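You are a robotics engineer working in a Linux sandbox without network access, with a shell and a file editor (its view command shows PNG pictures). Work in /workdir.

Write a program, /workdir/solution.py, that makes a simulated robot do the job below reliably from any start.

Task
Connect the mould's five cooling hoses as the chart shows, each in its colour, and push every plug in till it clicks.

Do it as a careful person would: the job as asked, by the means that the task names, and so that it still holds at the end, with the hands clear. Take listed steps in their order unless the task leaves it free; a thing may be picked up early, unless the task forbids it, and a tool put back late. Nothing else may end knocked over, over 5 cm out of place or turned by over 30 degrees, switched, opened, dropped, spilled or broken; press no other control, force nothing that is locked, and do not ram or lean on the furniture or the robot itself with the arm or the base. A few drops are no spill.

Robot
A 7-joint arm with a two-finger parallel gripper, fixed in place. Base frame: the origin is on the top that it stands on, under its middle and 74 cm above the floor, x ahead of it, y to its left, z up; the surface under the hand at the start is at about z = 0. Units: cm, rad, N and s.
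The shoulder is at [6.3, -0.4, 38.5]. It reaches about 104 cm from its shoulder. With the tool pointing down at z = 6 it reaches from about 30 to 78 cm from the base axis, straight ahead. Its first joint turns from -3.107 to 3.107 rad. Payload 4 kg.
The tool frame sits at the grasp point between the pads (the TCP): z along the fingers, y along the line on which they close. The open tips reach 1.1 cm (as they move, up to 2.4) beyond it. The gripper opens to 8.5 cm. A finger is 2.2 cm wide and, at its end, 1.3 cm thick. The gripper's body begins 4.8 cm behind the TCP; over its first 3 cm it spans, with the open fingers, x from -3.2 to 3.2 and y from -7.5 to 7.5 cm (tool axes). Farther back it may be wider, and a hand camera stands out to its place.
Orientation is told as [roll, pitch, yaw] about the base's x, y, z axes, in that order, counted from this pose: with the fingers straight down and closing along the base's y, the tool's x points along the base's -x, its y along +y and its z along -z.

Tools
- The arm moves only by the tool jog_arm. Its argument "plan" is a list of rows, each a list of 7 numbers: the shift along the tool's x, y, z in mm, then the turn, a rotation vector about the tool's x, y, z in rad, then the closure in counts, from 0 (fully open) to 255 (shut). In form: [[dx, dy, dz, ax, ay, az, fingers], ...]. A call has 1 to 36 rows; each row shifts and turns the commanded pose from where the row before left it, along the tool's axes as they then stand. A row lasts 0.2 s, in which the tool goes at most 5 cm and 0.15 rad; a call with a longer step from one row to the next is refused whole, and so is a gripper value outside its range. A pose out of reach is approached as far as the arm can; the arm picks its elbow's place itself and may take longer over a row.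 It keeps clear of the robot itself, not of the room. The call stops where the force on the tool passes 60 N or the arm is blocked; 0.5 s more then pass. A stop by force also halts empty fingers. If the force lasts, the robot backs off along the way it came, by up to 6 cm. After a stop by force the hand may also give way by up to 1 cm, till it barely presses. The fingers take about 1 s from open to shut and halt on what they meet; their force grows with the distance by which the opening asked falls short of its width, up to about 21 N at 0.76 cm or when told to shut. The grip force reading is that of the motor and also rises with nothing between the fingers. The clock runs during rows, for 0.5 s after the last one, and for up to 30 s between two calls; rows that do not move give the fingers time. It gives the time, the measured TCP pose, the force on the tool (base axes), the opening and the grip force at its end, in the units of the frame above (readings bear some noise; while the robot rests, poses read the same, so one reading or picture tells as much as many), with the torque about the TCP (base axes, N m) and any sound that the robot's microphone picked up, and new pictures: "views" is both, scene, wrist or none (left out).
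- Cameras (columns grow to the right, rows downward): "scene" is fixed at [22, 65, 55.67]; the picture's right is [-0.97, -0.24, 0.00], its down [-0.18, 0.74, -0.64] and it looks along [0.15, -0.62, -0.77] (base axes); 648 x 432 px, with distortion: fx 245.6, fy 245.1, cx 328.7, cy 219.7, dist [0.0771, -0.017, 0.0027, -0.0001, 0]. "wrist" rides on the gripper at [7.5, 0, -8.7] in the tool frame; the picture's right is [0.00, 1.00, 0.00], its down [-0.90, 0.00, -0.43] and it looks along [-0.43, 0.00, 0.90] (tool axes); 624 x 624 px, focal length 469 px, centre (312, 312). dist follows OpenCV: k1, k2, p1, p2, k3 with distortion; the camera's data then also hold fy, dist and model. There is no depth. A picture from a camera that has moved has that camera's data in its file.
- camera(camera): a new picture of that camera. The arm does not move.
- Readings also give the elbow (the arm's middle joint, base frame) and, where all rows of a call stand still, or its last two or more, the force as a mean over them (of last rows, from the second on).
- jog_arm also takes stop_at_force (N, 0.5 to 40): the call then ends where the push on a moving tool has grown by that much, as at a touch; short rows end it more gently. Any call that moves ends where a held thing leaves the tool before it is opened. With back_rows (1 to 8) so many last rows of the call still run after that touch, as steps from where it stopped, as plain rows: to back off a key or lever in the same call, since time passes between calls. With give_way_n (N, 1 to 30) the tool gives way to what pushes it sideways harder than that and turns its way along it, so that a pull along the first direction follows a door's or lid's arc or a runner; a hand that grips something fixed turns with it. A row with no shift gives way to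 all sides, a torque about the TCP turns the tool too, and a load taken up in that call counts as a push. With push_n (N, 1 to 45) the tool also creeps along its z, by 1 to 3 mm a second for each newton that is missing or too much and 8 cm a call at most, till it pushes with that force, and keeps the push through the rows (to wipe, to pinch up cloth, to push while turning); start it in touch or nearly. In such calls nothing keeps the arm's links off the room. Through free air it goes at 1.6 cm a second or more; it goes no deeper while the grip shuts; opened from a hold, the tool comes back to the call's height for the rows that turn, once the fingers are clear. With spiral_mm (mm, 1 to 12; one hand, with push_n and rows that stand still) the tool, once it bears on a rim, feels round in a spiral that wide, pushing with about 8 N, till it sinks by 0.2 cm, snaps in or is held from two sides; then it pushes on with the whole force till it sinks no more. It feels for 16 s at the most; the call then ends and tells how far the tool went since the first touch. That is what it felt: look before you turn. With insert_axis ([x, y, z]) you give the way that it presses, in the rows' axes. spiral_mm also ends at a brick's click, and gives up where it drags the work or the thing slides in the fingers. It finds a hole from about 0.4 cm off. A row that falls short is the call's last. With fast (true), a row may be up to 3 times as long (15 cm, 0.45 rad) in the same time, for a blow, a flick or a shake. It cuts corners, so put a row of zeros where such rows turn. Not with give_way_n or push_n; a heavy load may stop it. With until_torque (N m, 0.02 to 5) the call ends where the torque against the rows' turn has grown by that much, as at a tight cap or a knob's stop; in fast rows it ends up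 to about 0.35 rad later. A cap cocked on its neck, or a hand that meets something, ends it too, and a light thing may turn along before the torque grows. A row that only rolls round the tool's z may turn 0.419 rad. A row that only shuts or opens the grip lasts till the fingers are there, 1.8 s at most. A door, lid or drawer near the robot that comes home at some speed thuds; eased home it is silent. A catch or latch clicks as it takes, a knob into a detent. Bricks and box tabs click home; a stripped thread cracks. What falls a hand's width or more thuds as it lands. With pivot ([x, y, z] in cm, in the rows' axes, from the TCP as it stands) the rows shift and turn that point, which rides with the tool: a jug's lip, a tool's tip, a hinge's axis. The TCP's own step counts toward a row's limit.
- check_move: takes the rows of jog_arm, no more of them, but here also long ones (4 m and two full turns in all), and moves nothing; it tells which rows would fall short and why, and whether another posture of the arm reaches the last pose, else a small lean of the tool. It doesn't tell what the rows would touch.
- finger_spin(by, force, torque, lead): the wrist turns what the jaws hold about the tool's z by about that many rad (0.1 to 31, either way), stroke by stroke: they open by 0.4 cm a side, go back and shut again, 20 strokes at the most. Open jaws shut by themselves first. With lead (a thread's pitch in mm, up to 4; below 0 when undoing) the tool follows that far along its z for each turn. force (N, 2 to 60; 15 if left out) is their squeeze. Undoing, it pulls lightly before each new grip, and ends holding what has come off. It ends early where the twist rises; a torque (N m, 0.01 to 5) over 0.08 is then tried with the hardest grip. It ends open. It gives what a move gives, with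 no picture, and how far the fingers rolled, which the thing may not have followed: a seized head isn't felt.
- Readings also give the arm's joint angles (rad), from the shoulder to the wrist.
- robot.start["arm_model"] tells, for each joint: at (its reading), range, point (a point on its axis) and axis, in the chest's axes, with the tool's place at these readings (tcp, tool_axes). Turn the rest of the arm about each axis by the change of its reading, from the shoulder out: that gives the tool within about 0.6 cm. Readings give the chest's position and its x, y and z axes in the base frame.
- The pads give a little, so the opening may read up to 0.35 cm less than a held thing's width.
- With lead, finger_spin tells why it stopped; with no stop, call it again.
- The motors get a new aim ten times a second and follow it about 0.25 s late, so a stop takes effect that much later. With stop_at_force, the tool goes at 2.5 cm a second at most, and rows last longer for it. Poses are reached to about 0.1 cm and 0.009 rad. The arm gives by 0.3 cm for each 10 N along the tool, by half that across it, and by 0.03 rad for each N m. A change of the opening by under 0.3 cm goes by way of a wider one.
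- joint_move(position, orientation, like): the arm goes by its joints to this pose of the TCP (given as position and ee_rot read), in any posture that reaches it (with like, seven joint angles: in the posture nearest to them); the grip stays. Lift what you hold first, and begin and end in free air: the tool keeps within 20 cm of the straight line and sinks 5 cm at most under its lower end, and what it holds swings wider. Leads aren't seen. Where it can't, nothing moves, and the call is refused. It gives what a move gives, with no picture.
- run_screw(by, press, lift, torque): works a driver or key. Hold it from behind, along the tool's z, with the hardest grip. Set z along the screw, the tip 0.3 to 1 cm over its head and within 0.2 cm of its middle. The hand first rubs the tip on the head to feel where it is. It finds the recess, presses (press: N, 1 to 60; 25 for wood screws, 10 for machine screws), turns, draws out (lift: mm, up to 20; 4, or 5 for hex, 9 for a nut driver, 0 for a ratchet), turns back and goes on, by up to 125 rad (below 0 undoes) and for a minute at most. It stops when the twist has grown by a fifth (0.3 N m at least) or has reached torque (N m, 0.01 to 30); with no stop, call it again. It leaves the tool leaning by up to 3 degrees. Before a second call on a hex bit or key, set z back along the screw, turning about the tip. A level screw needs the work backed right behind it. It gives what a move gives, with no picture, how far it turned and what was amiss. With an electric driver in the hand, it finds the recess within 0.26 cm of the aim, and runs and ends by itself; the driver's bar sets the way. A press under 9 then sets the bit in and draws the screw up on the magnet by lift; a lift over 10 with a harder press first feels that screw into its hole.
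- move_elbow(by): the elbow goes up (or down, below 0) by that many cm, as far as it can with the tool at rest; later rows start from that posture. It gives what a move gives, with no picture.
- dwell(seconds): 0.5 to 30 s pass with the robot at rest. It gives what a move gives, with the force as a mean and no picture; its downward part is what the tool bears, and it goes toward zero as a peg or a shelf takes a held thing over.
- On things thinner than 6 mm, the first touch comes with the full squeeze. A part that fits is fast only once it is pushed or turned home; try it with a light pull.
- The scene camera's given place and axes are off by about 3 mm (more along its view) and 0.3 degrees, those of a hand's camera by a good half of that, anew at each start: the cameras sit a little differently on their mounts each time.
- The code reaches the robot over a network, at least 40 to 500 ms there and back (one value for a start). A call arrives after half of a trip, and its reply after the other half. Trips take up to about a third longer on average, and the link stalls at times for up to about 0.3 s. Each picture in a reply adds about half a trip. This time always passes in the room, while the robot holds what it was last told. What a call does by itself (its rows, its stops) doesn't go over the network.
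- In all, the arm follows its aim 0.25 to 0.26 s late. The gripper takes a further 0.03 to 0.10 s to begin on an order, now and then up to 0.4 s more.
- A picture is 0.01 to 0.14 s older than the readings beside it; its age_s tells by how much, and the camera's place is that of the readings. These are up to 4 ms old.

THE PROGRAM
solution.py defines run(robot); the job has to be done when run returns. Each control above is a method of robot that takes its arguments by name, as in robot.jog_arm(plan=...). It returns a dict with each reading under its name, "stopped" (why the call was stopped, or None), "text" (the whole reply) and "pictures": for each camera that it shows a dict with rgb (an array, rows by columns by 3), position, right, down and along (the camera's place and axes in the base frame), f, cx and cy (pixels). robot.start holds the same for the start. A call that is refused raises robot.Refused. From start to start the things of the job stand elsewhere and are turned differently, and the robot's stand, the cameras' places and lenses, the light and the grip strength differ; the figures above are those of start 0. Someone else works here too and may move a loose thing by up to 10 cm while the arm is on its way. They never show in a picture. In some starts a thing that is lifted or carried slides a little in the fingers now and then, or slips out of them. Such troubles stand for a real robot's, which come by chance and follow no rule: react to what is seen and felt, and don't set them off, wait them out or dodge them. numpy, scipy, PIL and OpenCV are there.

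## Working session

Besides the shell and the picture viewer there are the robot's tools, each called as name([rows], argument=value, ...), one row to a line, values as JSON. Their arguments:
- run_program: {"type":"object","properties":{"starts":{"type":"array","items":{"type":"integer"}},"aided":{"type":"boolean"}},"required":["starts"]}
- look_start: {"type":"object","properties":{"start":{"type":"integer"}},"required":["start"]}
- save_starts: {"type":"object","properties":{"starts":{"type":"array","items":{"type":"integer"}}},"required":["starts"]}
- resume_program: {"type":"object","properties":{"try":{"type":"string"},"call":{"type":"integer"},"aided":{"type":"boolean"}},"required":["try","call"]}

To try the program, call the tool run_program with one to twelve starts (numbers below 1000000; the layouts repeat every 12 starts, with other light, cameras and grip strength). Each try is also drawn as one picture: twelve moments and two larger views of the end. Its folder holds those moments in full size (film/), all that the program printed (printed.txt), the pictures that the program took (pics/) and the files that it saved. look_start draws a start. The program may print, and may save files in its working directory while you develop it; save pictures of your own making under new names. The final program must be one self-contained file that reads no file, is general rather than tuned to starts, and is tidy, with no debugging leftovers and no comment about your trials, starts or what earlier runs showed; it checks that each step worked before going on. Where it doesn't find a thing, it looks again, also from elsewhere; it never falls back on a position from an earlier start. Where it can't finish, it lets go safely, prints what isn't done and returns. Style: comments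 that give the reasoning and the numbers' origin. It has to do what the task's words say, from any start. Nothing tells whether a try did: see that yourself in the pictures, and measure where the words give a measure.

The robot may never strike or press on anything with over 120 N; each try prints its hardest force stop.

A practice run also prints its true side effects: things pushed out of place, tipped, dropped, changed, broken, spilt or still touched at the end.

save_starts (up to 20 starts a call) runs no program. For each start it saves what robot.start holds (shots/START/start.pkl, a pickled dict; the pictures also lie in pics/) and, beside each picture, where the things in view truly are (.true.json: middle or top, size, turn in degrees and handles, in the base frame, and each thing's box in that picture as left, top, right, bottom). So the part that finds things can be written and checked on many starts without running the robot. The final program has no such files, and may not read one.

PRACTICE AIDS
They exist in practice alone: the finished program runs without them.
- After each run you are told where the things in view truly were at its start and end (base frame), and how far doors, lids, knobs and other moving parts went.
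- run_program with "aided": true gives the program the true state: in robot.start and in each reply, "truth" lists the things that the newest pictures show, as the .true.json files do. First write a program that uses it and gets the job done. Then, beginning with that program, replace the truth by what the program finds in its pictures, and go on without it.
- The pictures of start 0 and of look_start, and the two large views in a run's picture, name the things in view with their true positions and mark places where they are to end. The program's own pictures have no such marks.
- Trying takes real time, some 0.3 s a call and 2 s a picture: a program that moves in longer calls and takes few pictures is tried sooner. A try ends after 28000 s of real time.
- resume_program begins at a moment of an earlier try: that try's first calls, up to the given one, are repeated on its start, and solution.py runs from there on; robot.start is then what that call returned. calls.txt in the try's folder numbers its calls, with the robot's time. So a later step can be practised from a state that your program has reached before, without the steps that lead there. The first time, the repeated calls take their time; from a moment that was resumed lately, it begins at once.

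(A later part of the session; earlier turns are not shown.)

```bash
cd /workdir; cat dev/p4_plug.py
```

```text
# ---------------------------------------------------------------- plugs in pictures

class Plug:
    """A plug's colour, the point where the hose enters it, and its axis towards the tip."""

    def __init__(self, colour, back, axis, score=0.0, socket=None):
        self.colour, self.back, self.axis = colour, np.asarray(back, float), unit(axis)
        self.score, self.socket = score, socket

    def moved(self, p, R):
        return Plug(self.colour, p + R @ self.back, R @ self.axis, self.score, self.socket)

    def in_tool(self, p, R):
        return self.moved(-R.T @ p, R.T)

    def at(self, s):
        return self.back + np.multiply.outer(s, self.axis)

    def apart(self, other):
        ends = np.array([0.0, PLUG_LENGTH])
        return norm(self.at(ends) - other.at(ends)).max()


def outline():
    """Points on the edges of a plug as a camera sees it. Each row holds the place (along the
    plug, sideways, towards the camera), the outward normal (along, sideways) and a weight."""
    def flank(s, radius, weight=1.0):
        return [(s, side * radius, 0, 0, side, weight) for side in (-1, 1)]

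    def ring(s, radius, angles, out, weight):
        return [(s, radius * math.sin(a), radius * math.cos(a), out, 0, weight) for a in angles]

    sleeve = [row for s in (0.9, 1.5, 2.1, 2.7) for row in flank(s, SLEEVE_RADIUS)]
    sleeve += flank(0.3, 0.65) + flank(-0.4, HOSE_RADIUS)
    sleeve += ring(SLEEVE_END, SLEEVE_RADIUS, (-0.7, -0.3, 0.3, 0.7), 1, 1.5)
    sleeve += ring(0.0, 0.58, (-1.1, -0.5, 0.5, 1.1), -1, 1.0)
    brass = flank(3.7, HEX_RADIUS, 0.5) + flank(4.5, NIPPLE_RADIUS) + flank(5.0, NIPPLE_RADIUS)
    brass += ring(SLEEVE_END, SLEEVE_RADIUS, (-0.7, 0.7), -1, 0.5)
    brass += ring(PLUG_LENGTH, 0.3, (-0.5, 0.5), 1, 2.0)
    return np.array(sleeve + brass), len(sleeve)


OUTLINE, SLEEVE_ROWS = outline()


def plug_scores(views, colour, back, axis, reach, sharp=0.0):
    """How well plug poses fit the pictures, from 0 to 1.

    Colours are compared reach cm inside and outside the outline. Highlights and reflections
    blur those, so a share of the score (sharp) can go to any step in the raw picture."""
    s, side, near, out_s, out_side, weight = OUTLINE.T
    total, count = 0.0, 0.0
    for view in views:
        ray = unit(back + 2.7 * axis - view.eye)
        sideways = unit(np.cross(axis, ray))
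        # A tip that points at the camera shows its far rim in outline.
        lift = near * np.where(s == PLUG_LENGTH, np.sign(dot(ray, axis))[:, None], 1)
        frame = np.stack([axis, sideways, np.cross(axis, sideways)], 1)
        points = back[:, None] + np.stack([s + 0 * lift, side + 0 * lift, lift], -1) @ frame
        uv = view.project(points)
        normal = view.project(points + 0.1 * np.c_[out_s, out_side, 0 * s] @ frame) - uv
        length = norm(normal)[..., None] + 1e-6
        step = normal / length * np.maximum(1.2, 10 * reach * length)
        both = np.stack([uv - step, uv + step])
        inside, outside = np.concatenate([lookup(view.maps[colour], both[:, :, :SLEEVE_ROWS]),
                                          lookup(view.maps["brass"], both[:, :, SLEEVE_ROWS:])], -1)
        fit = inside - outside
        if sharp:
            inside, outside = lookup(view.rgb, np.stack([uv - normal / length, uv + normal / length]))
            contrast = norm(inside - outside) / (norm(inside + outside) + 0.15)
            fit = (1 - sharp) * fit + sharp * 1.5 * contrast / (contrast + 0.15)
        seen = weight * view.shows(points, uv) / weight.sum()
        total, count = total + (seen * fit).sum(1), count + seen.sum(1)
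    return total / np.maximum(count, min(2, len(views)))


def climb(score, x, spread, rounds, rng):
    """Random search for the best score near x, narrowing as the best samples gather."""
    scatter = np.diag(spread)
    for _ in range(rounds):
        tries = x + rng.standard_normal((100, len(x))) @ scatter
        best = tries[np.argsort(-score(tries))[:14]]
        steps, x = best - x, best.mean(0)
        scatter = np.linalg.cholesky(0.7 * steps.T @ steps / 14 + 0.3 * scatter.T @ scatter).T
    return x


def fit_plug(views, plug, stages):
    """Refine a plug's pose. A stage is (reach, sharp) for plug_scores and a search radius."""
    rng = np.random.default_rng(0)
    views = [view for view in views if view.shows(plug.at(np.array([0.0, 2.7, 5.0]))).any()] or views
    for reach, sharp, radius in stages:
        middle, axis, turns = plug.at(2.7), plug.axis, np.array(square_to(plug.axis))

        def pose(x):
            tilted = unit(axis + x[:, 3:] @ turns)
            return middle + x[:, :3] - 2.7 * tilted, tilted

        def score(x):
            back, tilted = pose(x)
            sunk = np.maximum(0, 0.7 - back[:, 2] - tilted[:, 2] * np.array([[0.75], [HEX_END]])).max(0)
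            return plug_scores(views, plug.colour, back, tilted, reach, sharp) - 0.5 * sunk

        back, axis = pose(climb(score, np.zeros(5), radius * np.array([1, 1, 1, 0.4, 0.4]), 6, rng)[None])
        plug = Plug(plug.colour, back[0], axis[0])
    plug.score = plug_scores(views, plug.colour, plug.back[None], plug.axis[None], 0.25)[0]
    return plug


# Stages for fit_plug: each searches about as far as the one before may have left the plug off.
ROUGH = ((0.35, 0.0, 0.5), (0.15, 0.0, 0.2))
FINE = ((0.4, 0.0, 0.6), (0.15, 0.0, 0.2), (0.1, 0.6, 0.07))


def fit_held(view, plug, R):
    """Refine the pose of a plug between the pads, which leave it only their own plane.

    One picture tells its distance by its length, but its tilt only faintly, so it is taken
    to have stayed as it was unless the picture says otherwise."""
    rng, flat = np.random.default_rng(0), R[:, 1]
    frame = np.array([plug.axis, np.cross(flat, plug.axis), flat])

    def pose(x):
        axis = unit(plug.axis + x[:, 3:] @ frame[1:])
        return plug.at(2.2) + x[:, :3] @ frame - 2.2 * axis, axis

    def score(x, reach, sharp):
        # The pads let it slide along itself more easily than across, and hardly tilt.
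        unlikely = np.log1p((x / [0.4, 0.12, 0.12, 0.015, 0.03]) ** 2).sum(1)
        return plug_scores([view], plug.colour, *pose(x), reach, sharp) - 0.012 * unlikely

    slides = np.arange(-2.0, 2.1, 0.1)[:, None] * np.eye(5)[0]
    x = slides[score(slides, 0.3, 0.0).argmax()]
    for reach, sharp, radius in ((0.25, 0.0, 0.3), (0.12, 0.5, 0.2), (0.1, 0.75, 0.1)):
        x = climb(lambda y: score(y, reach, sharp), x, radius * np.array([0.6, 1, 0.3, 0.3, 0.1]), 9, rng)
    back, axis = pose(x[None])
    return Plug(plug.colour, back[0], axis[0], plug_scores([view], plug.colour, back, axis, 0.25)[0])


def sphere(count):
    """Directions spread evenly on a spiral."""
    z = 1 - (2 * np.arange(count) + 1) / count
    return heading(2.39996 * np.arange(count)) * np.sqrt(1 - z * z)[:, None] + z[:, None] * UP


def share(views, name, points):
    """The part of the pictures showing these points in which they are of that colour."""
    seen = np.array([view.shows(points) for view in views])
    return (seen * [view.at(name, points) for view in views]).sum(0) / np.maximum(seen.sum(0), 2)


def plug_guesses(views, sockets):
    """Rough plug poses, the best first: brass that the pictures agree on, a sleeve behind it."""
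    spots = [np.zeros((0, 3))]
    for view in views:
        blobs = view.maps["fitting"]
        peaks = np.argwhere((blobs > 0.45) & (blobs == cv2.dilate(blobs, np.ones((9, 9)))))[:150, ::-1]
        if len(peaks):
            along = view.on_level(peaks[:, None], np.arange(0.75, 25, 0.3)[:, None])
            spots.append(along[np.arange(len(peaks)), share(views, "fitting", along).argmax(1)])
    spots = np.concatenate(spots)
    # The sockets are brass too.
    spots = spots[norm((spots[:, None] - (sockets - UP)) * [1, 1, 0.8]).min(-1) > 1.5]
    if not len(spots):
        return []
    agreed, kept = share(views, "fitting", spots), []
    for i in np.argsort(-agreed):
        if agreed[i] > 0.3 and (not kept or norm(spots[kept] - spots[i]).min() > 0.7):
            kept.append(i)
    spots, axes, guesses = spots[kept[:120]], sphere(200), []
    behind = spots[:, None, None] - axes[:, None] * np.array([[1.8], [3.0]])
    for colour in COLOURS if kept else ():
        sleeve = (share(views, colour, behind) * (behind[..., 2] > 0.1)).mean(-1)
        spot, way = np.nonzero((sleeve > 0.45) & (sleeve >= np.sort(sleeve, 1)[:, -6, None]))
        if len(spot):
            spot, way, s = np.tile(spot, 3), np.tile(way, 3), np.repeat([3.5, 4.1, 4.7], len(spot))
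            back = spots[spot] - s[:, None] * axes[way]
            scores = plug_scores(views, colour, back, axes[way], 0.45)
            best = [max(np.flatnonzero(spot == i), key=scores.__getitem__) for i in set(spot)]
            guesses += [Plug(colour, back[i], axes[way[i]], scores[i]) for i in best if scores[i] > 0.22]
    return sorted(guesses, key=lambda guess: -guess.score)


# ---------------------------------------------------------------- hoses in pictures

STRIDE = 1.5  # of a traced hose
SURE = 0.42  # a hose that is plain in the pictures comes to a price of 0.1 to 0.3, a lost one to over 0.5


def trail_maps(view):
    """For each colour, the price of a hose's centre line at each pixel: 0 on the middle of a
    thin stripe of it, 1 on plain ground, between on wide fields and under other hoses."""
    masks = {c: cv2.morphologyEx((view.maps[c] > 0.5).astype(np.uint8), cv2.MORPH_CLOSE, np.ones((3, 3)))
             for c in COLOURS}
    anything = cv2.dilate(np.maximum.reduce([*masks.values(), view.maps["fitting"] > 0.3]), np.ones((3, 3)))
    for colour, mask in masks.items():
        inside = cv2.distanceTransform(mask, cv2.DIST_L2, 5)
        outside = cv2.distanceTransform(1 - mask, cv2.DIST_L2, 5)
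        widest = cv2.dilate(inside, np.ones((13, 13)))
        price = np.where(mask, 0.4 * (1 - inside / np.maximum(widest, 1)), np.minimum(0.4 + outside / 8, 1))
        price = np.where(mask & (widest > 12), 0.35, np.where(anything, np.minimum(price, 0.6), price))
        view.maps[colour + " trail"] = cv2.GaussianBlur(price.astype(np.float32), (0, 0), 1.0)


def trail_price(views, colour, points):
    """The mean price, over the pictures that show them, of points as a hose's centre line."""
    total, count = 0.0, 0.0
    for view in views:
        uv = view.project(points)
        seen = view.shows(points, uv)
        total, count = total + seen * lookup(view.maps[colour + " trail"], uv), count + seen
    # What fewer than two pictures show is neither ruled out nor confirmed.
    missing = np.maximum(0, 2.2 - count)
    return (total + 0.7 * missing) / (count + missing)


def rank_in_cell(keys):
    """For each row, how many earlier rows round to the same whole numbers."""
    cells = np.round(keys).astype(np.int64) @ (997 ** np.arange(keys.shape[1]))
    order = np.argsort(cells, kind="stable")
    rank = np.empty(len(cells), int)
    rank[order] = np.arange(len(cells)) - np.searchsorted(cells[order], cells[order])
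    return rank


def trace(views, plug, room, goal=None):
    """Follow the hose from a plug for its whole length, keeping the best ways at each stride.

    goal is the far plug, if known. Gives the ways, each running two strides on into the
    far plug, and their mean prices."""
    rng = np.random.default_rng(0)
    ways, heads, bends, prices = plug.back[None, None], -plug.axis[None], np.zeros((1, 3)), np.zeros(1)
    strides = round(HOSE_LENGTH[plug.colour] / STRIDE)
    stride = HOSE_LENGTH[plug.colour] / strides
    for left in range(strides - 1, -3, -1):
        parent = np.repeat(np.arange(len(ways)), max(8, 2400 // len(ways)))
        # A springy hose changes its bend but slowly.
        change = rng.standard_normal((len(parent), 3)) * rng.choice([0.08, 0.25], (len(parent), 1))
        head = unit(heads[parent] + 0.7 * bends[parent] + change)
        bend, point = head - heads[parent], ways[parent, -1] + head * stride
        price = prices[parent] + trail_price(views, plug.colour, point)
        price += 0.6 * dot(bend, bend) + 1.4 * norm(bend - 0.7 * bends[parent]) ** 2
        price += 2 * np.maximum(0, 0.3 - np.minimum(point[:, 2], room.distance(point) + 0.5))
        price += 0.2 * np.maximum(0, point[:, 2] - 14 - 0.4 * HOSE_LENGTH[plug.colour])  # no arch is higher
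        ahead = np.maximum(0, norm(point - goal.back) - stride * abs(left) - 1.5) if goal else 0.0
        # No place may hold many ways, so that both branches at a crossing live on.
        keep = np.argsort(price + ahead)
        keep = keep[rank_in_cell(np.c_[point / 0.3, head / 0.25][keep]) == 0]
        keep = keep[rank_in_cell(point[keep] / 1.5) < 20][:300]
        ways = np.concatenate([ways[parent[keep]], point[keep, None]], 1)
        heads, bends, prices = head[keep], bend[keep], price[keep]
    return ways, prices / (strides + 2)


class Hose:
    """A hose as the pictures show it: its centre line, a Plug at either end (a seated one
    first), a price that tells how poorly they show it, and the share of it that they bear out.
    under lists the loose hoses that lie on it, each with the point where it does."""

    def __init__(self, line, plugs, price, shown=1.0):
        self.line, self.plugs, self.price, self.shown, self.under = line, plugs, price, shown, []
        self.colour, self.seated = plugs[0].colour, sum(plug.socket is not None for plug in plugs)
        self.plain = price < SURE and min(plug.score for plug in plugs) > 0.45
        span = TAIL[self.colour][0] if self.seated else HOSE_LENGTH[self.colour]  # if it lay straight
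        self.curled = norm((line[-1] - line[0])[:2]) < 0.6 * span

    def moved(self, p, R):
        return Hose(self.line @ R.T + p, [plug.moved(p, R) for plug in self.plugs], self.price)

    def spine(self):
        """Points about a stride apart from sleeve to sleeve, as many for all hoses of a colour."""
        line = resample(np.r_[[self.plugs[0].at(2.2)], self.line, [self.plugs[1].at(2.2)]], 0.1)
        return line[np.linspace(0, len(line) - 1, round(HOSE_LENGTH[self.colour] / STRIDE) + 4).astype(int)]

    def tangents(self):
        return unit(np.gradient(self.spine(), axis=0))

    def crossings(self):
        """How far along its spine other hoses lie on it."""
        return [STRIDE * norm(self.spine() - point).argmin() for _, point in self.under]

    def body(self):
        """Balls (x, y, z, radius) that fill the hose and its plugs."""
        s = np.array([0.6, 1.3, 2.0, 2.7, 3.5, 4.3, 5.0])
        line = resample(self.line, 0.5)
        return np.concatenate([np.c_[line, np.full(len(line), HOSE_RADIUS)]] + [
            np.c_[plug.at(s), np.where(s < HEX_END, 0.8, NIPPLE_RADIUS)] for plug in self.plugs])


def seated(colour, name, sockets):
    """The plug that is home in a socket: its hex rests on the mouth."""
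    return Plug(colour, sockets[name] + HEX_END * UP, -UP, 0.85, name)


def curve(plugs, bulge):
    """A hose that leaves both plugs in line with them, as a Bezier curve; bulge sets its length."""
    t = np.linspace(0, 1, 25)[:, None]
    a, b, c, d = plugs[0].back, plugs[0].at(-bulge), plugs[1].at(-bulge), plugs[1].back
    return (1 - t) ** 3 * a + 3 * t * (1 - t) * ((1 - t) * b + t * c) + t ** 3 * d


def guessed(plugs):
    """The hose between two plugs as it would run by itself."""
    length = HOSE_LENGTH[plugs[0].colour]
    lines = [curve(plugs, bulge) for bulge in np.linspace(0.1, 0.8, 22) * length]
    return Hose(min(lines, key=lambda line: abs(norm(np.diff(line, axis=0)).sum() - length)), plugs, 0.5)


def drooping(plug, way):
    """The hose from a seated plug as it would come to rest towards a level direction."""
    span, dip = TAIL[plug.colour]
    back = plug.back * [1, 1, 0] + span * way + (0.8 + 5 * math.sin(dip)) * UP
    return guessed([plug, Plug(plug.colour, back, way * math.cos(dip) - UP * math.sin(dip))])


def loose_plugs(views, sockets):
    """The plugs that are in no socket, the plainest first. Guesses at the same spot are fitted once."""
    tried, plugs = [], []
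    for guess in plug_guesses(views, sockets):
        again = any(p.colour == guess.colour and p.apart(guess) < 1.5 for p in tried)
        taken = any(p.score > 0.7 and norm(p.at(3.8) - guess.at(3.8)) < 1.2 for p in tried)
        if len(tried) < 22 and not (again or taken):
            tried.append(fit_plug(views, guess, ROUGH))
    for plug in sorted(tried, key=lambda p: -p.score):
        if plug.score > 0.4 and all(norm(plug.at(3.8) - other.at(3.8)) > 1.1 for other in plugs):
            plugs.append(plug)
    return plugs


def far_plug(views, colour, ways, prices):
    """The plug that best ends one of the traced ways; its score is 0 where none is seen."""
    # The strides don't measure the length exactly, so it may sit a little either way.
    way, shift = np.repeat(np.arange(len(ways)), 5), np.tile([-1.6, -0.8, 0, 0.8, 1.6], len(ways))
    axis = unit(ways[way, -1] - ways[way, -3])
    back = ways[way, -3] + shift[:, None] * axis
    best = (plug_scores(views, colour, back, axis, 0.45) - 4 * prices[way]).argmax()
    far = fit_plug(views, Plug(colour, back[best], axis[best]), ROUGH)
    return far if far.score > 0.3 else Plug(colour, ways[way[best], -3], axis[best])


def doubt(plugs):
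    """What poorly seen plugs add to a hose's price; a plain one scores about 0.85."""
    return 0.2 * sum(0.85 - plug.score for plug in plugs)


def hose_options(views, room, plug, ends, known):
    """The hose from a plug to each of the ends that it may have; known if there is but one."""
    ways, prices = trace(views, plug, room, ends[0] if known else None)
    if not known:
        far = far_plug(views, plug.colour, ways, prices)
        ends = ends + [far] * all(far.apart(end) > 2 for end in ends)
    for end in ends:
        miss = np.maximum(0, norm(ways[:, -3] - end.back) - 1.2)
        miss += norm(unit(ways[:, -1] - ways[:, -3]) - end.axis)
        best = (prices + 0.05 * miss).argmin()
        if miss[best] < 4:
            line = np.r_[ways[best, :-3], [end.back]]
            price = prices[best] + 0.05 * miss[best] + doubt([plug, end])
            shown = np.cumsum(0.45 - trail_price(views, plug.colour, line)).argmax() / (len(line) - 1)
            yield Hose(line[::-1], [end, plug], price) if end.socket else Hose(line, [plug, end], price, shown)


def seen_again(views, hose):
    """A hose of the last look, priced by the new pictures; a fresh trace is to be preferred."""
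    plugs = [plug if plug.socket else fit_plug(views, plug, ROUGH[1:]) for plug in hose.plugs]
    price = trail_price(views, hose.colour, hose.line).mean() + doubt(plugs) + 0.12
    return Hose(hose.line, plugs, min(price, 0.48) if hose.seated == 2 else price)


def lying_on(views, hose, other):
    """The points at which another hose lies on this one."""
    line, points = resample(hose.spine(), 0.3), resample(other.spine(), 0.3)
    apart, index = cKDTree(points[:, :2]).query(line[:, :2])
    near = np.flatnonzero(apart < HOSE_RADIUS)
    for some in np.split(near, np.flatnonzero(np.diff(near) > 8) + 1) if len(near) else ():
        mine, its = line[some], points[index[some]]
        # A crossing shows the upper hose's colour. Of twins only the traced heights tell, which
        # are good to about 0.3 cm, so a crossing that may be either way counts.
        shown = share(views, other.colour, its) - share(views, hose.colour, mine)
        if np.mean(its[:, 2] - mine[:, 2] + 3 * shown * (other.colour != hose.colour)) > -0.2:
            yield mine.mean(0)


def find_hoses(views, room, sockets, home, before):
    """All hoses that the pictures show; home names the sockets that have their plugs."""
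    def gain(choice):
        """The worth of a set of hoses: no two may share a plug, or much of their way."""
        total = sum(0.6 + 0.3 * hose.seated - hose.price for hose in choice)
        for one, other in itertools.combinations(choice, 2):
            if any(norm(a.at(2.7) - b.at(2.7)) < 1.1 for a in one.plugs for b in other.plugs):
                return -1.0
            total -= 0.4 * np.mean(cKDTree(resample(one.line, 0.3)).query(other.line)[0] < 0.5)
        return total

    def names(plugs):
        return {plug.socket for plug in plugs if plug.socket}

    plugs, hoses = loose_plugs(views, np.array(list(sockets.values()))), []
    for colour in COLOURS:
        lines = [[seated(colour, name, sockets) for name in line[1:] if name in home]
                 for line in CHART if line[0] == colour]
        ends = [line[0] for line in lines if len(line) == 1]
        wanted = sum(2 - len(line) for line in lines)
        ends += [plug for plug in plugs if plug.colour == colour][:wanted + bool(wanted)]
        options = [seen_again(views, hose) for hose in before if hose.colour == colour
                   and (hose.plain or hose.seated == 2) and names(hose.plugs) in map(names, lines)]
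        for line in lines:
            if len(line) == 2:
                options += [guessed(line), *hose_options(views, room, line[0], line[1:], True),
                            *hose_options(views, room, line[1], line[:1], True)]
        for plug in ends:
            partners = [end for end in ends if end is not plug and not (end.socket and plug.socket)]
            options += hose_options(views, room, plug, partners, False)
        choices = (choice for size in range(len(lines) + 1) for choice in itertools.combinations(options, size))
        # No more hoses can lie loose than the chart has lines not yet begun.
        possible = [choice for choice in choices if sum(not hose.seated for hose in choice) <= lines.count([])]
        hoses += max(possible, key=gain)
    return hoses
```

```bash
cd /workdir; cat dev/fake.py; ls /tmp/tw | head -80; cat dev/mk.sh; cat dev/p7_plan.py
```

```text
exec(open('/workdir/dev/off.py').read())
import traceback
class Fake:
    class Refused(Exception): pass
    def __init__(s, start, q):
        s.start = start; s.kin = Kinematics(start); s.q = np.array(q); s.op = 8.5; s.trail = []; s.n = 0
    def reply(s, **k):
        p, R = s.kin.forward(s.q)[:2]; s.n += 1
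        return {'position': p, 'ee_rot': Rotation.from_matrix(R @ FINGERS_DOWN).as_euler('xyz'), 'joint angles': s.q, 'opening': s.op, 'wrist_force': [0, 0, 0], 'stopped': None, 'time': 0, **k}
    def joint_move(s, position, orientation, like):
        R = Rotation.from_euler('xyz', orientation).as_matrix() @ FINGERS_DOWN
        q = s.kin.solve(np.array([position]), R[None], np.array([like]), 10)[0][0]
        s.trail += list(np.linspace(s.q, q, 8)); s.q = q; return s.reply()
    def dwell(s, seconds): return s.reply()
    def jog_arm(s, plan, **o):
        p, R = s.kin.forward(s.q)[:2]
        for r in plan:
            p = p + R @ np.array(r[:3]) / 10; R = R @ spin(r[3:6]); s.q = s.kin.solve(p[None], R[None], s.q[None], 6)[0][0]; s.trail.append(s.q)
        s.op = max(1.47, 8.55 * (1 - plan[-1][6] / 255)); return s.reply()
def run_dir(run, n): return '/workdir/runs/%03d_start%d' % (run, n)
def start_dict(n):
    return pickle.load(open(f'/workdir/shots/{n if os.path.exists(f"/workdir/shots/{n}") else n % 12}/start.pkl', 'rb'))
def job_at(run, n, k):
    d = pickle.load(open(run_dir(run, n) + '/survey%02d.pkl' % k, 'rb'))
    rb = Fake(start_dict(n), d['q']); job = Job(rb); st = job.station; job.arm.read(rb.reply())
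    S = d['sockets']; o, ax, yaw = d['frame']; m = np.mean([S[x] for x in 'ABCD'], 0); e = S['A'] - S['C'] + S['B'] - S['D']
    st.furnish(np.r_[o[:2], yaw], np.r_[m[:2], math.atan2(e[1], e[0])]); st.sockets = S; st.mount.error = d['error']
    st.hoses = [Hose(h[0], [Plug(**p) for p in h[1]], *h[2:]) for h in d['hoses']]
    name = None
    for l in open(run_dir(run, n) + '/log.txt'):
        if l.startswith('CONNECT'): name = l.split()[3]
        if l.startswith(('  push', '  poke')) and 'snap' in l: st.home.add(name)
        if l.startswith('survey %d ' % k): break
    st.home = d.get('home', st.home); st.edge = d.get('edge', 26.5); job.d = d
    st.pile(views_at(run, n, d, st.mount, st.blocks.boxes))
    return job
_pics = {}
def views_at(run, n, d, mount, blocks, opening=8.5, after=0):
    if (run, n) not in _pics:
        fs = sorted(glob.glob(run_dir(run, n) + '/pics/*wrist.json'), key=lambda f: int(os.path.basename(f).split('_')[0]))
        _pics[run, n] = fs, np.array([json.load(open(f))['position'] for f in fs]), np.array([json.load(open(f)).get('age_s', 0) for f in fs])
    fs, P, A = _pics[run, n]; out = []
    for k, e in enumerate(d['eyes']):
        far = norm(P - e[:3]) + (np.abs(A - d['ages'][k]) if d.get('ages') and d['ages'][k] is not None else 0)
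        i = far.argmin(); v = View(loadpic(fs[i]), mount, opening); v.hide_behind(blocks); v.file = fs[i]; out.append(v)
    return out
036_60.pkl
036_61.pkl
036_65.pkl
036_67.pkl
038_72.pkl
038_73.pkl
038_77.pkl
038_79.pkl
039_84.pkl
039_85.pkl
039_89.pkl
039_91.pkl
041_101.pkl
041_103.pkl
041_96.pkl
041_97.pkl
042_108.pkl
042_109.pkl
042_113.pkl
042_115.pkl
045_120.pkl
045_121.pkl
045_125.pkl
045_127.pkl
047_132.pkl
047_133.pkl
047_137.pkl
047_139.pkl
049_133.pkl
049_144.pkl
049_145.pkl
049_149.pkl
049_151.pkl
050_156.pkl
050_157.pkl
050_161.pkl
050_163.pkl
051_168.pkl
051_169.pkl
051_173.pkl
051_175.pkl
052_180.pkl
052_181.pkl
052_185.pkl
052_187.pkl
055_192.pkl
055_193.pkl
055_197.pkl
055_199.pkl
057_204.pkl
057_205.pkl
057_209.pkl
057_211.pkl
060_205.pkl
060_216.pkl
060_217.pkl
060_221.pkl
060_223.pkl
060_229.pkl
cd /workdir/dev; cat p1_geom.py dbg.py p[2-9]*.py > ../solution.py; python3 -m py_compile ../solution.py


# ---------------------------------------------------------------- choosing the next move

DEPTH = PLUG_LENGTH - HEX_END  # of a seated nipple
# A plug to take and the socket for it. risk is the part of the price that moving the hose first could save.
Connect = namedtuple("Connect", "price risk hose end name hold lean")
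# A hose to take at one Pose, lift by rise and lay down at another; descent holds the poses
# by which the hand comes down.
Shift = namedtuple("Shift", "price hose hold rise descent drop tether")
Press = namedtuple("Press", "hose hold")  # a seated plug to push home again


def reachable(planner, p, R, price):
    """Postures for poses that the hand can come to along its fingers, their pose's index and price."""
    kin = planner.kin
    q, owner = kin.postures(p, R) if len(p) else (np.zeros((0, 7)), np.zeros(0, int))
    if not len(q):
        return q, owner, price[owner]
    steps, good = kin.slide(q, (p - 7 * R[:, :, 2])[owner], R[owner])
    good &= (kin.room_to_limits(q) > 0.12) & (planner.gaps(steps[:, -1])[0] > 0.8)
    return q[good], owner[good], (price[owner] + kin.strain(q))[good]


def distinct(q, price, count):
    """The indices of the cheapest postures that aren't much alike."""
    kept = []
    for i in np.argsort(price):
        if len(kept) < count and np.isfinite(price[i]) and all(norm(q[i] - q[k]) > 0.6 for k in kept):
            kept.append(i)
    return kept


def way_in(planner, hold):
    """For Arm.travel: the way to 7 cm short of a hold."""
    return lambda start: planner.route(start, hold.p[None] - 7 * hold.R[:, 2], hold.R[None], near=hold.q)


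class Carriage:
    """The ways in which a plug, held so, can be brought upright before its socket.

    legs holds for each way the postures to go through, prices their prices, and falls the
    direction in which the hose will then leave the socket."""

    def __init__(self, station, hose, end, name, held):
        far, mouth, kin = hose.plugs[1 - end], station.sockets[name], station.arm.kin
        # The short hose hangs clear of the bench from its first plug; the long ones drag their tails.
        hangs = not hose.seated and HOSE_LENGTH[hose.colour] < 30
        reach = HOSE_LENGTH[hose.colour] - 3 if hose.seated else np.inf
        self.planner = station.planner(PLUG_GRIP, hose, held, Tether(far.back, reach, 0.1 if hangs else 1.0))
        side = np.radians(np.arange(15, 166, 15))  # where the hand stands; the front is at 90 degrees
        R = stood_up(held, station.yaw + side + math.pi)
        tip, outward = held.at(PLUG_LENGTH), heading(station.yaw + side)
        if hangs:  # it falls to where its plug last leant: make that in front of the mould, off the hand
            falls = heading(station.yaw + np.radians(np.where(side < 1.5, 128, 52)))
        else:
            falls = unit((far.back - mouth) * [1, 1, 0]) + 0 * outward
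        # A hose that leaves on the hand's side comes to lie on the fingers; a whole arch rises above them.
        apart = np.arccos(np.clip(dot(outward, falls), -1, 1))
        price = 2.5 * np.maximum(0, 1.5 - apart) + 6 * np.maximum(0, 0.7 - apart)
        price *= 0.4 if hose.seated else 1.0
        price += 0.8 * np.abs(side - math.pi / 2) + self.tightness(mouth - R @ tip, R)
        clear = np.flatnonzero(np.isfinite(price))
        q, owner, price = reachable(self.planner, (mouth - R @ tip)[clear], R[clear], price[clear])
        owner, legs, good = clear[owner], [], True
        # The plug is measured again 7 cm before the socket, where its hose doesn't hide it.
        stops = [(mouth + 2 * UP + 7 * outward, R)]
        if hangs:
            stops.append((mouth + 8 * UP + 10 * outward, spin(0.55 * np.cross(UP, falls)) @ R))
        for at, R in stops if len(q) else ():
            steps, reached = kin.slide(q, (at - R @ tip)[owner], R[owner])
            q, good = steps[:, -1], good & reached & (self.planner.gaps(steps)[0].min(1) > 0.3)
            legs.insert(0, q)
        self.legs = np.stack(legs, 1)[good] if legs else np.zeros((0, 1, 7))
        self.prices, self.falls = (price[good], falls[owner[good]]) if legs else (price, falls[:0])

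    def tightness(self, p, R):
        """A price for what is near the hand as it pushes the plug in and leaves it."""
        balls, room = np.r_[finger_balls(READY), HAND_BALLS], self.planner.room
        stops = np.stack([p - DEPTH * UP, p + UP, p + UP - 3.5 * R[:, :, 2], p + UP - 7 * R[:, :, 2]], 1)
        centres = place(balls, stops, R[:, None])
        hard = (room.clearance(centres, balls[:, 3]) + 0.6 * (balls[:, 3] < 0.7)).min((1, 2))
        soft = room.hose_gap(centres, balls[:, 3]).min((1, 2))
        return np.where(hard > 0.3, 2 * np.maximum(0, 0.8 - hard) + 0.8 * np.maximum(0, 1 - soft), np.inf)

    def route(self, start):
        return self.planner.plan(start, self.legs[:, 0], self.prices)

    def start(self, q):
        """The lift from the posture in which the plug is taken and the Route from there, or None."""
        lift = self.planner.way_out(q, 9, UP)
        route = lift and self.route(lift[1])
        return route and (lift[0], route)


class Chooser:
    """Weighs what can be done next. Whatever it gives has a clear way from beginning to end."""

    def __init__(self, station):
        self.station, self.kin = station, station.arm.kin
        self.misses = []  # (what, where) of the holds tried since a plug was last seated
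        self.catches = Counter()  # by colour, how often a hose didn't come along
        self.tugged = set()  # the sockets whose hoses have held the hand back

    def missed(self, what, point):
        """How often a hold near this point has been tried in vain."""
        return sum(norm(point - where) < 2 for kind, where in self.misses if kind == what)

    def choose(self):
        """The next Connect, or a Shift that prepares one. The more Shifts have been made for one
        plug, the poorer a hold is accepted."""
        station = self.station
        # A hose that has held back three times is trapped, and isn't forced.
        trapped = [colour for colour in COLOURS if self.catches[colour] >= 3]
        due = [(hose, names) for hose, names in station.due() if hose.colour not in trapped]
        if not due:
            raise Stuck(f"a {trapped[0]} hose is trapped" if trapped else "the next hose isn't to be seen")
        shifts = sum(kind == "shift" for kind, _ in self.misses)
        # A loose hose on the blocks would be caught under the arches.
        for hose in station.hoses if len(station.home) % 2 == 0 and shifts < 3 else ():
            if not hose.seated and hose.price < SURE + 0.1 and hose.colour not in trapped:
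                move = station.astray(hose) and self.shift(hose)
                if move:
                    return move
        best = self.connect(due)
        if best and shifts < 3 and self.hampered(best.hose):
            # What lies on it is taken off. If it falls back on it twice, the lower one is drawn out.
            upper = [hose for hose, _ in best.hose.under if shifts < 2 and hose.colour not in trapped]
            move = self.best_shift([best.hose, *upper])
            if move:
                return move
        if best is None or best.risk > 3.5 + 1.5 * shifts:
            move = self.best_shift(hose for hose, _ in due)
            if move and (best is None or move.price + 1 < best.risk):
                return move
        if best is None:
            raise Stuck("no plug can be reached")
        return best

    def hampered(self, hose):
        """Whether a hose had better be laid anew. A curled one may fall any way or wind round the
        hand, and one that lies under another would lift that onto its arch."""
        if hose.seated:  # no more than 20 cm of a tail can be drawn out
            return hose.curled or min(hose.crossings(), default=0) > HOSE_LENGTH[hose.colour] - 16
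        return hose.curled or bool(hose.under)

    # Seating a plug.

    def connect(self, due):
        """The cheapest Connect, or None. Ways are worked out only as long as they can still win."""
        plans, best = [], None
        for hose, names in due:
            # The tail of a hose that is begun mustn't be mixed up with a plug of its twin.
            twins = [line[0] for line in self.station.undone()].count(hose.colour) > 1
            if hose.price < (SURE + 0.05 if hose.seated and twins else SURE + 0.2):
                plans += [plan for end in range(hose.seated, 2) if hose.plugs[end].score > 0
                          for plan in self.holds_for(hose, end, names)]
        planner = self.station.planner(READY)
        for least, plan, carriage in sorted(plans, key=lambda entry: entry[0])[:24]:
            if best and least > best.price - 0.5:
                break
            start = carriage.start(plan.hold.q)
            log('  prove', plan.hose.colour, plan.end, plan.name, 'least %.1f risk %.1f' % (least, plan.risk), start and 'total %.1f' % (plan.price + start[1].price))
            if start and (best is None or plan.price + start[1].price < best.price):
                if way_in(planner, plan.hold)(self.station.arm.q):
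                    best = plan._replace(price=plan.price + start[1].price)
        return best

    def holds_for(self, hose, end, names):
        """For good holds on a plug: the least whole price, the Connect without its way, the Carriage."""
        station, plug = self.station, hose.plugs[end]
        p, R, price, lean = plug_holds(station.room(hose, plug.at(2.7)), plug)
        # At the edge of the arm's reach, a socket may be served at one lean alone.
        tried = (np.arange(len(p)) < 24) | (rank_in_cell(np.degrees(lean)[:, None]) < 8)
        p, R, lean = p[tried], R[tried], lean[tried]
        q, owner, price = reachable(station.planner(READY), p, R, price[tried])
        price = price + 3.0 * self.missed("connect", plug.at(2.7)) + 6 * max(0.0, hose.price - 0.35)
        for name in names if len(q) else ():
            extra, least, carriages = self.aftermath(hose, end, name, names), np.full(len(q), np.inf), {}
            for value in np.unique(lean[owner]):
                some = np.flatnonzero(lean[owner] == value)
                held = plug.in_tool(p[owner[some[0]]], R[owner[some[0]]])  # alike for all holds of a lean
                carriage = carriages[value] = Carriage(station, hose, end, name, held)
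                if len(carriage.legs):
                    least[some] = (0.6 * norm(q[some, None] - carriage.legs[:, 0]) + carriage.prices).min(1)
            for i in distinct(q, price + least, 7):
                k = owner[i]
                hold = Pose(p[k], R[k], q[i])
                plan = Connect(price[i] + extra, price[i] + 0.3 * extra, hose, end, name, hold, lean[k])
                yield plan.price + least[i], plan, carriages[lean[k]]

    def prospect(self, room, plug):
        """The price of the best hold that the arm would have on a plug; 6 if it had none."""
        p, R, price, _ = plug_holds(room, plug, LEANS[[0, 3, 5]], ROLLS[:24:2])
        return min([6.0, *reachable(self.station.planner(READY), p[:5], R[:5], price[:5])[2]])

    def aftermath(self, hose, end, name, names):
        """A price for what seating a hose's first plug does to its tail and to other hoses."""
< truncated lines 305-317 >
...UG_LENGTH))[1] - station.edge - 1)
        return price + 0.6 * self.prospect(station.room(hose), tail) + 0.7 * over_edge

    def press(self):
        """The next Press, or None. A tug may draw a plug up by 0.3 cm, which the pictures can't
        tell for sure; so once its hose is connected, it is pushed home again."""
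        station, planner = self.station, self.station.planner(READY)
        for hose, plug in [(hose, plug) for hose in station.hoses if hose.seated == 2
                           for plug in hose.plugs if plug.socket in self.tugged]:
            self.tugged.remove(plug.socket)
            p, R, price, _ = plug_holds(station.room(hose, plug.at(2.7)), plug)
            price = price + 2 * R[:, :, 2] @ station.axes[:, 1]  # the hand is to come from the front
            q, owner, price = reachable(planner, p, R, price)
            for i in distinct(q, price, 7):
                hold = Pose(p[owner[i]], R[owner[i]], q[i])
                if way_in(planner, hold)(station.arm.q):
                    log('  press', plug.socket, 'price %.1f' % price[i], hold.R[:, 2] @ station.axes)
                    return Press(hose, hold)
            log('  NO PRESS', plug.socket)
        return None

    # Moving a hose so that its plugs lie free.

    def layings(self, hose):
        """(price, turn, Hose) for the best places to lay a hose down, the cheapest first.

        A hose with a seated plug is swung round that plug, a loose one is laid along the bench."""
        station, room, spine = self.station, self.station.room(hose), hose.spine()
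        flat = station.tidy(hose)
        if hose.seated:
            pivot = hose.plugs[0].back
            way = unit((spine[round(hose.shown * (len(spine) - 1))] - pivot) * [1, 1, 0])
            shape = hose if flat else drooping(hose.plugs[0], way)
            now = wrap(bearing(way) - station.yaw - math.pi / 2)  # counted from the front
            turns = np.radians(np.arange(-78, 79, 6)) - now
            motions = [(turn, pivot) for turn in turns if abs(turn) > 0.08 or not flat]
        else:
            middle, length = len(spine) // 2, HOSE_LENGTH[hose.colour]
            pivot = spine[middle] * [1, 1, 0]
            way = unit(((spine[-1] - spine[0]) if flat else spine[middle + 1] - spine[middle - 1]) * [1, 1, 0])
            ends = [Plug(hose.colour, pivot + 0.8 * UP + sign * length / 2 * way, sign * way) for sign in (-1, 1)]
            shape = hose if flat else guessed(ends)
            square = wrap(2 * (station.yaw - bearing(way))) / 2
            turns = (0, 0.15, -0.15) if flat else (0, math.pi)
            # Lanes 3 cm apart, a hose and a finger, between the blocks' front and the bench's edge.
            motions = [(square + turn, station.world((u, v, 0))) for turn in turns
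                       for u in (-18, -11, -4) for v in (11, 14, 17, 20, 23)]
        rated, lower = [], {other: cKDTree(other.body()[:, :2]) for other, _ in station.beneath(hose)}
        for turn, at in motions:
            new = shape.moved(at - spin(UP * turn) @ pivot, spin(UP * turn))
            v = station.local(new.body()[:, :3])[:, 1]
            price = 0.03 * new.plugs[1].apart(shape.plugs[1]) + max(0.0, v.max() - station.edge + 1)
            if not hose.seated:  # an end may land 7 cm to a side, and nothing would keep it on the bench
                price += 0.5 * max(0.0, 9 - v.min()) + 0.06 * max(0.0, v.max() - station.edge + 8) ** 2
            # It is to come off those that it lies on, and as a rule lands within 4 cm of its lane.
            price += sum(2 * ramp(tree.query(new.spine()[:, :2])[0].min(), 5, 1) for tree in lower.values())
            for plug in new.plugs[hose.seated:] if price < 6 else ():
                # It won't land exactly there, so the places to either side count too.
                for side in (-1.5, 0, 1.5):
                    near = plug.moved(side * square_to(plug.axis)[0], np.eye(3))
                    offers = plug_holds(room, near, LEANS[[0, 3]], ROLLS[:24:3])[2]
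                    price += min([6.0, *offers]) / 5 / (2 - hose.seated)
            rated.append((price, turn, new))
        best = []
        for price, turn, new in sorted(rated, key=lambda entry: entry[0]):
            if len(best) >= 8 and price > best[0][0]:
                break
            price += 0.4 * np.mean([self.prospect(room, plug) for plug in new.plugs[hose.seated:]])
            best = sorted(best + [(price, turn, new)], key=lambda entry: entry[0])
        return best

    def pinches(self, hose, prices):
        """The best holds on a hose, given a price for each point of its spine: poses, prices, points."""
        spine, room = hose.spine(), self.station.room(hose)
        usable = np.arange(6 * hose.seated, round(hose.shown * (len(spine) - 1)) + (1 if hose.shown == 1 else -1))
        # Heights are traced to 1 cm only, so another hose that runs just under it might be taken along.
        beneath = spine[:, None] - np.array([[0.0], [0.5], [1.0]]) * UP
        prices = prices + 20 * (room.hose_gap(beneath, HOSE_RADIUS).min(1) < 0.2)
        # A thin hose turns to fit the pads, so they may be set askew to keep the hand off a block.
        # A plug wouldn't go between them then, and it takes up the spine's last three points.
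        index, sign, askew = (grid.ravel() for grid in np.meshgrid(usable, (-1, 1), (0, -0.5, 0.5)))
        fits = (askew == 0) | (np.minimum(index, len(spine) - 1 - index) >= 3)
        index, sign, askew = index[fits], sign[fits], askew[fits]
        axes = sign[:, None] * (spin(askew[:, None] * UP) @ hose.tangents()[index, :, None])[..., 0]
        p, R, which, lean, depth = holds(room, spine[index], axes, LEANS[[0, 3, 5]], ROLLS[:24], 1.5)
        index = index[which]
        price = crowding(room, p, R) + prices[index] + np.abs(askew[which]) + 0.5 * lean
        price += 3 * self.missed("shift", p)
        # A traced hose may lie 1 cm lower than it seems. The pads should reach past it even so,
        # since between their edges it may roll out in mid-air.
        lower = np.clip(spine[index, 2] - HOSE_RADIUS, 0, 1) * -R[:, 2, 2] / np.cos(lean)
        price += 30 * np.maximum(0, 0.25 + lower - depth)
        order = [i for i in np.argsort(price) if price[i] < np.inf][:400]
        return p[order], R[order], price[order], index[order]

    def best_shift(self, hoses):
        """The cheapest Shift of any of these hoses, or None."""
        return min(filter(None, map(self.shift, dict.fromkeys(hoses))), key=lambda move: move.price, default=None)

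    def upset(self, hose):
        """For each point of a hose's spine, a price for what a lift there does to those that lie on it."""
        station, spine = self.station, hose.spine()
        price = np.zeros(len(spine))
        for upper, point in hose.under:
            # The upper one is thrown by up to 10 cm: the more, the nearer the crossing is to the pinch.
            apart, front = norm(spine - point), station.local(upper.spine())[:, 1].max()
            price += 1.5 + 2 * ramp(apart, 27, 7) + 0.3 * max(0.0, front - station.edge + 6)
            # Of two that are wound round each other, the one lifted where it is lower takes the other along.
            for other, second in station.beneath(hose):
                price += 6 * (other is upper) * (apart < norm(spine - second))
        return price

    def shift(self, hose):
        """The best Shift for a hose, or None. Near the ends of the arm's reach few pinches will do,
        so if the handiest give nothing, all are tried."""
        return self.shift_among(hose, 24) or self.shift_among(hose, 400)

    def shift_among(self, hose, count):
        """The best Shift by one of the count cheapest pinches on each half of a hose, or None.

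        A loose hose that doesn't lie tidily is hauled: taken near one end, drawn up till it hangs
        free, and laid down lengthwise like a rope. A curled tail is turned straight by the hand.
        Any other hose is carried much as it lies."""
        station, spine = self.station, hose.spine()
        room, planner = station.room(hose), station.planner(READY)
        hauled = not hose.seated and not station.tidy(hose)
        anew = hauled or hose.curled
        along = STRIDE * np.arange(len(spine))
        to_end = np.minimum(along, along[::-1])
        # The farther from the pinch, the more a plug lags behind.
        lag = along[::-1] if hose.seated else 0.6 * (to_end.max() - to_end)
        if hose.shown * (len(spine) - 1) < 6 * hose.seated + 2:
            return None
        # To come out from under another hose, it is taken well away from the crossing.
        crossings, upset = hose.crossings(), self.upset(hose)
        price = (0.2 * np.abs(to_end - 7) if hauled else (0.6 if hose.curled else 0.15) * lag) + upset
        if crossings and hose.seated:
            price += 6 * (along > min(crossings) - 9)
        p, R, price, index = self.pinches(hose, price)
        moves, pinched = [], across(hose.tangents()[index], R[:, :, 1])  # as it will run between the pads
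        for worth, turn, new in self.layings(hose)[:6 if hauled else 4] if len(p) else ():
            # Pads that were set askew are turned straight, or the hose would be laid down askew.
            turns = carrying(pinched, (new.tangents() if anew else hose.tangents() @ spin(UP * turn).T)[index])
            p1, R1 = new.spine()[index] + (turns @ (p - spine[index])[..., None])[..., 0], turns @ R
            p1[:, 2] = np.maximum(p1[:, 2], 1.1 - place(finger_balls(READY), 0 * p1, R1)[..., 2].min(1))
            total = price + np.minimum(crowding(room, p1 + UP, R1), 9) + 1.5 * anew * norm(turn_between(R, R1))
            best = np.argsort(total)
            best = best[rank_in_cell(2 * index[best, None] > len(spine)) < count]
            q, owner, total = reachable(planner, p[best], R[best], total[best])
            if not len(q):
                continue
            owner = best[owner]
            steps, good = self.kin.slide(q, p1[owner], R1[owner])
            good &= planner.gaps(steps[:, -1])[0] > 0
            for k in distinct(q, np.where(good, total, np.inf), 12 if hauled else 5):
                i, drop = owner[k], Pose(p1[owner[k]], R1[owner[k]], steps[k, -1])
                tail = min(lag[index[i]], 22 if crossings else 15)
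                rise, tether = self.leeway(hose, p[i], along[index[i]], tail, hauled)
                if hauled:
                    descent, extra = self.descent(hose, index[i], new, drop)
                else:
                    descent, extra = [(drop.p + min(rise, 10) * UP, drop.R)], 0.0
                extra += worth + 0.3 * total[k] + 0.7 * upset[index[i]]
                move = Shift(extra, hose, Pose(p[i], R[i], q[k]), rise, descent, drop, tether)
                if move.price < min([np.inf] + [other.price for other in moves]):
                    if self.way_over(move, q[k]) and way_in(planner, move.hold)(station.arm.q):
                        log('  shift', hose.colour, 'price %.1f %.1f up %.1f = %.1f' % (worth, total[k], upset[index[i]], move.price), 'turn %.0f rise %.0f' % (math.degrees(norm(turn_between(R[i], R1[i]))), rise), station.local(p[i]), '->', station.local(p1[i]), *['haul', index[i], (descent[0][0] - drop.p) @ station.axes, 'tilt %.2f' % (norm(turn_between(descent[0][1], drop.R)))] * hauled)
                        moves.append(move)
                        break
            if moves and not hauled:
                break
        return moves[-1] if moves else None

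    def leeway(self, hose, p, along, tail, hauled):
        """A Shift's rise and Tether, for a pinch at p that is so far along the hose and has a tail beyond it."""
        if not hose.seated:
            # 5 cm clear the other hoses. One that is hauled from the bench's front is drawn up first:
            # carried towards its other end, it would push that ahead, maybe over the edge.
            length = HOSE_LENGTH[hose.colour] + 2 * 2.2  # of the spine; a plug's tip is 3.2 cm beyond it
            rise = max(along, length - along) if hauled and not self.station.astray(hose) else 5.0
            # One that lies on it would be lifted and thrown aside, unless the end beyond has slid
            # out from under it first. The first 12 cm of a lift draw in little.
            rise = max([rise] + [14 + 3.2 + (length - at if at > along else at) for at in hose.crossings()])
            return min(rise, 36.0), Tether(p, np.inf, 0.0)  # the arm gets no higher at the mould's far end
        # A tail droops by 0.6 of its length. From behind the blocks, it has to pass over them.
        rise = max(5.0, 3 + 0.6 * tail, self.station.astray(hose) * (ARCH_TOP - p[2]))
        tether = Tether(hose.plugs[0].back, along - 4, 1.0)
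        while rise > 4 and norm(p + rise * UP - tether.point) > tether.reach:
            rise -= 1
        return rise, tether

    def descent(self, hose, i, new, drop):
        """A Shift's descent for a hose that is hauled by its spine's point i, and a price for it."""
        spine, forth = hose.spine(), new.tangents()[i] * (-1 if 2 * i > len(hose.spine()) else 1)
        to_tip = STRIDE * np.where(np.arange(len(spine)) < i, i, len(spine) - 1 - i) + 3  # on each point's side
        # Held level, the long side hangs 10 cm out, and its tip 5 cm short of its length down.
        # Tilted up, it arches farther out, which spares the arm's reach; so does going less high.
        tilt, lower = (grid.ravel() for grid in np.meshgrid([0.0, 0.35, 0.7], np.arange(0, 24, 4)))
        out, hang = 10 + 8 * tilt, to_tip.max() - 5 - 8 * tilt
        p = drop.p + np.maximum(0, to_tip.max() - out)[:, None] * forth
        R = spin(tilt[:, None] * np.cross(forth, UP)) @ drop.R
        # What lies on or behind the blocks must be drawn over them, or over the arch that it rests on.
        hurdle = np.maximum(spine[:, 2], 10 * (self.station.local(spine)[:, 1] < 3))
        taut = np.sqrt(np.maximum(0, (to_tip + 2) ** 2 - norm((spine - p[:, None])[..., :2]) ** 2))
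        height = np.maximum(hang + 3, ((hurdle + taut - drop.p[2]) * (hurdle > 5)).max(1)) - lower
        reached = self.kin.slide(drop.q, p + height[:, None] * UP, R)[1]
        price = np.where(reached, 0.1 * lower + 0.5 * tilt, np.inf)
        k = price.argmin()
        top, touch = p[k] + height[k] * UP, p[k] + min(height[k], hang[k]) * UP
        return [(top, R[k]), (touch, R[k]), (drop.p + 6 * UP, drop.R)], price[k]

    def way_over(self, move, q):
        """A Shift's Planner, its lift from the posture q and, for Arm.travel, its way on; or None."""
        planner, (p, R) = self.station.planner(HOSE_GRIP, move.hose, tether=move.tether), move.descent[0]

        def find(start):
            return planner.route(start, p[None], R[None], near=move.drop.q)

        lift = planner.way_out(q, move.rise, UP)
        return lift and find(lift[1]) and (planner, lift[0], find)
```

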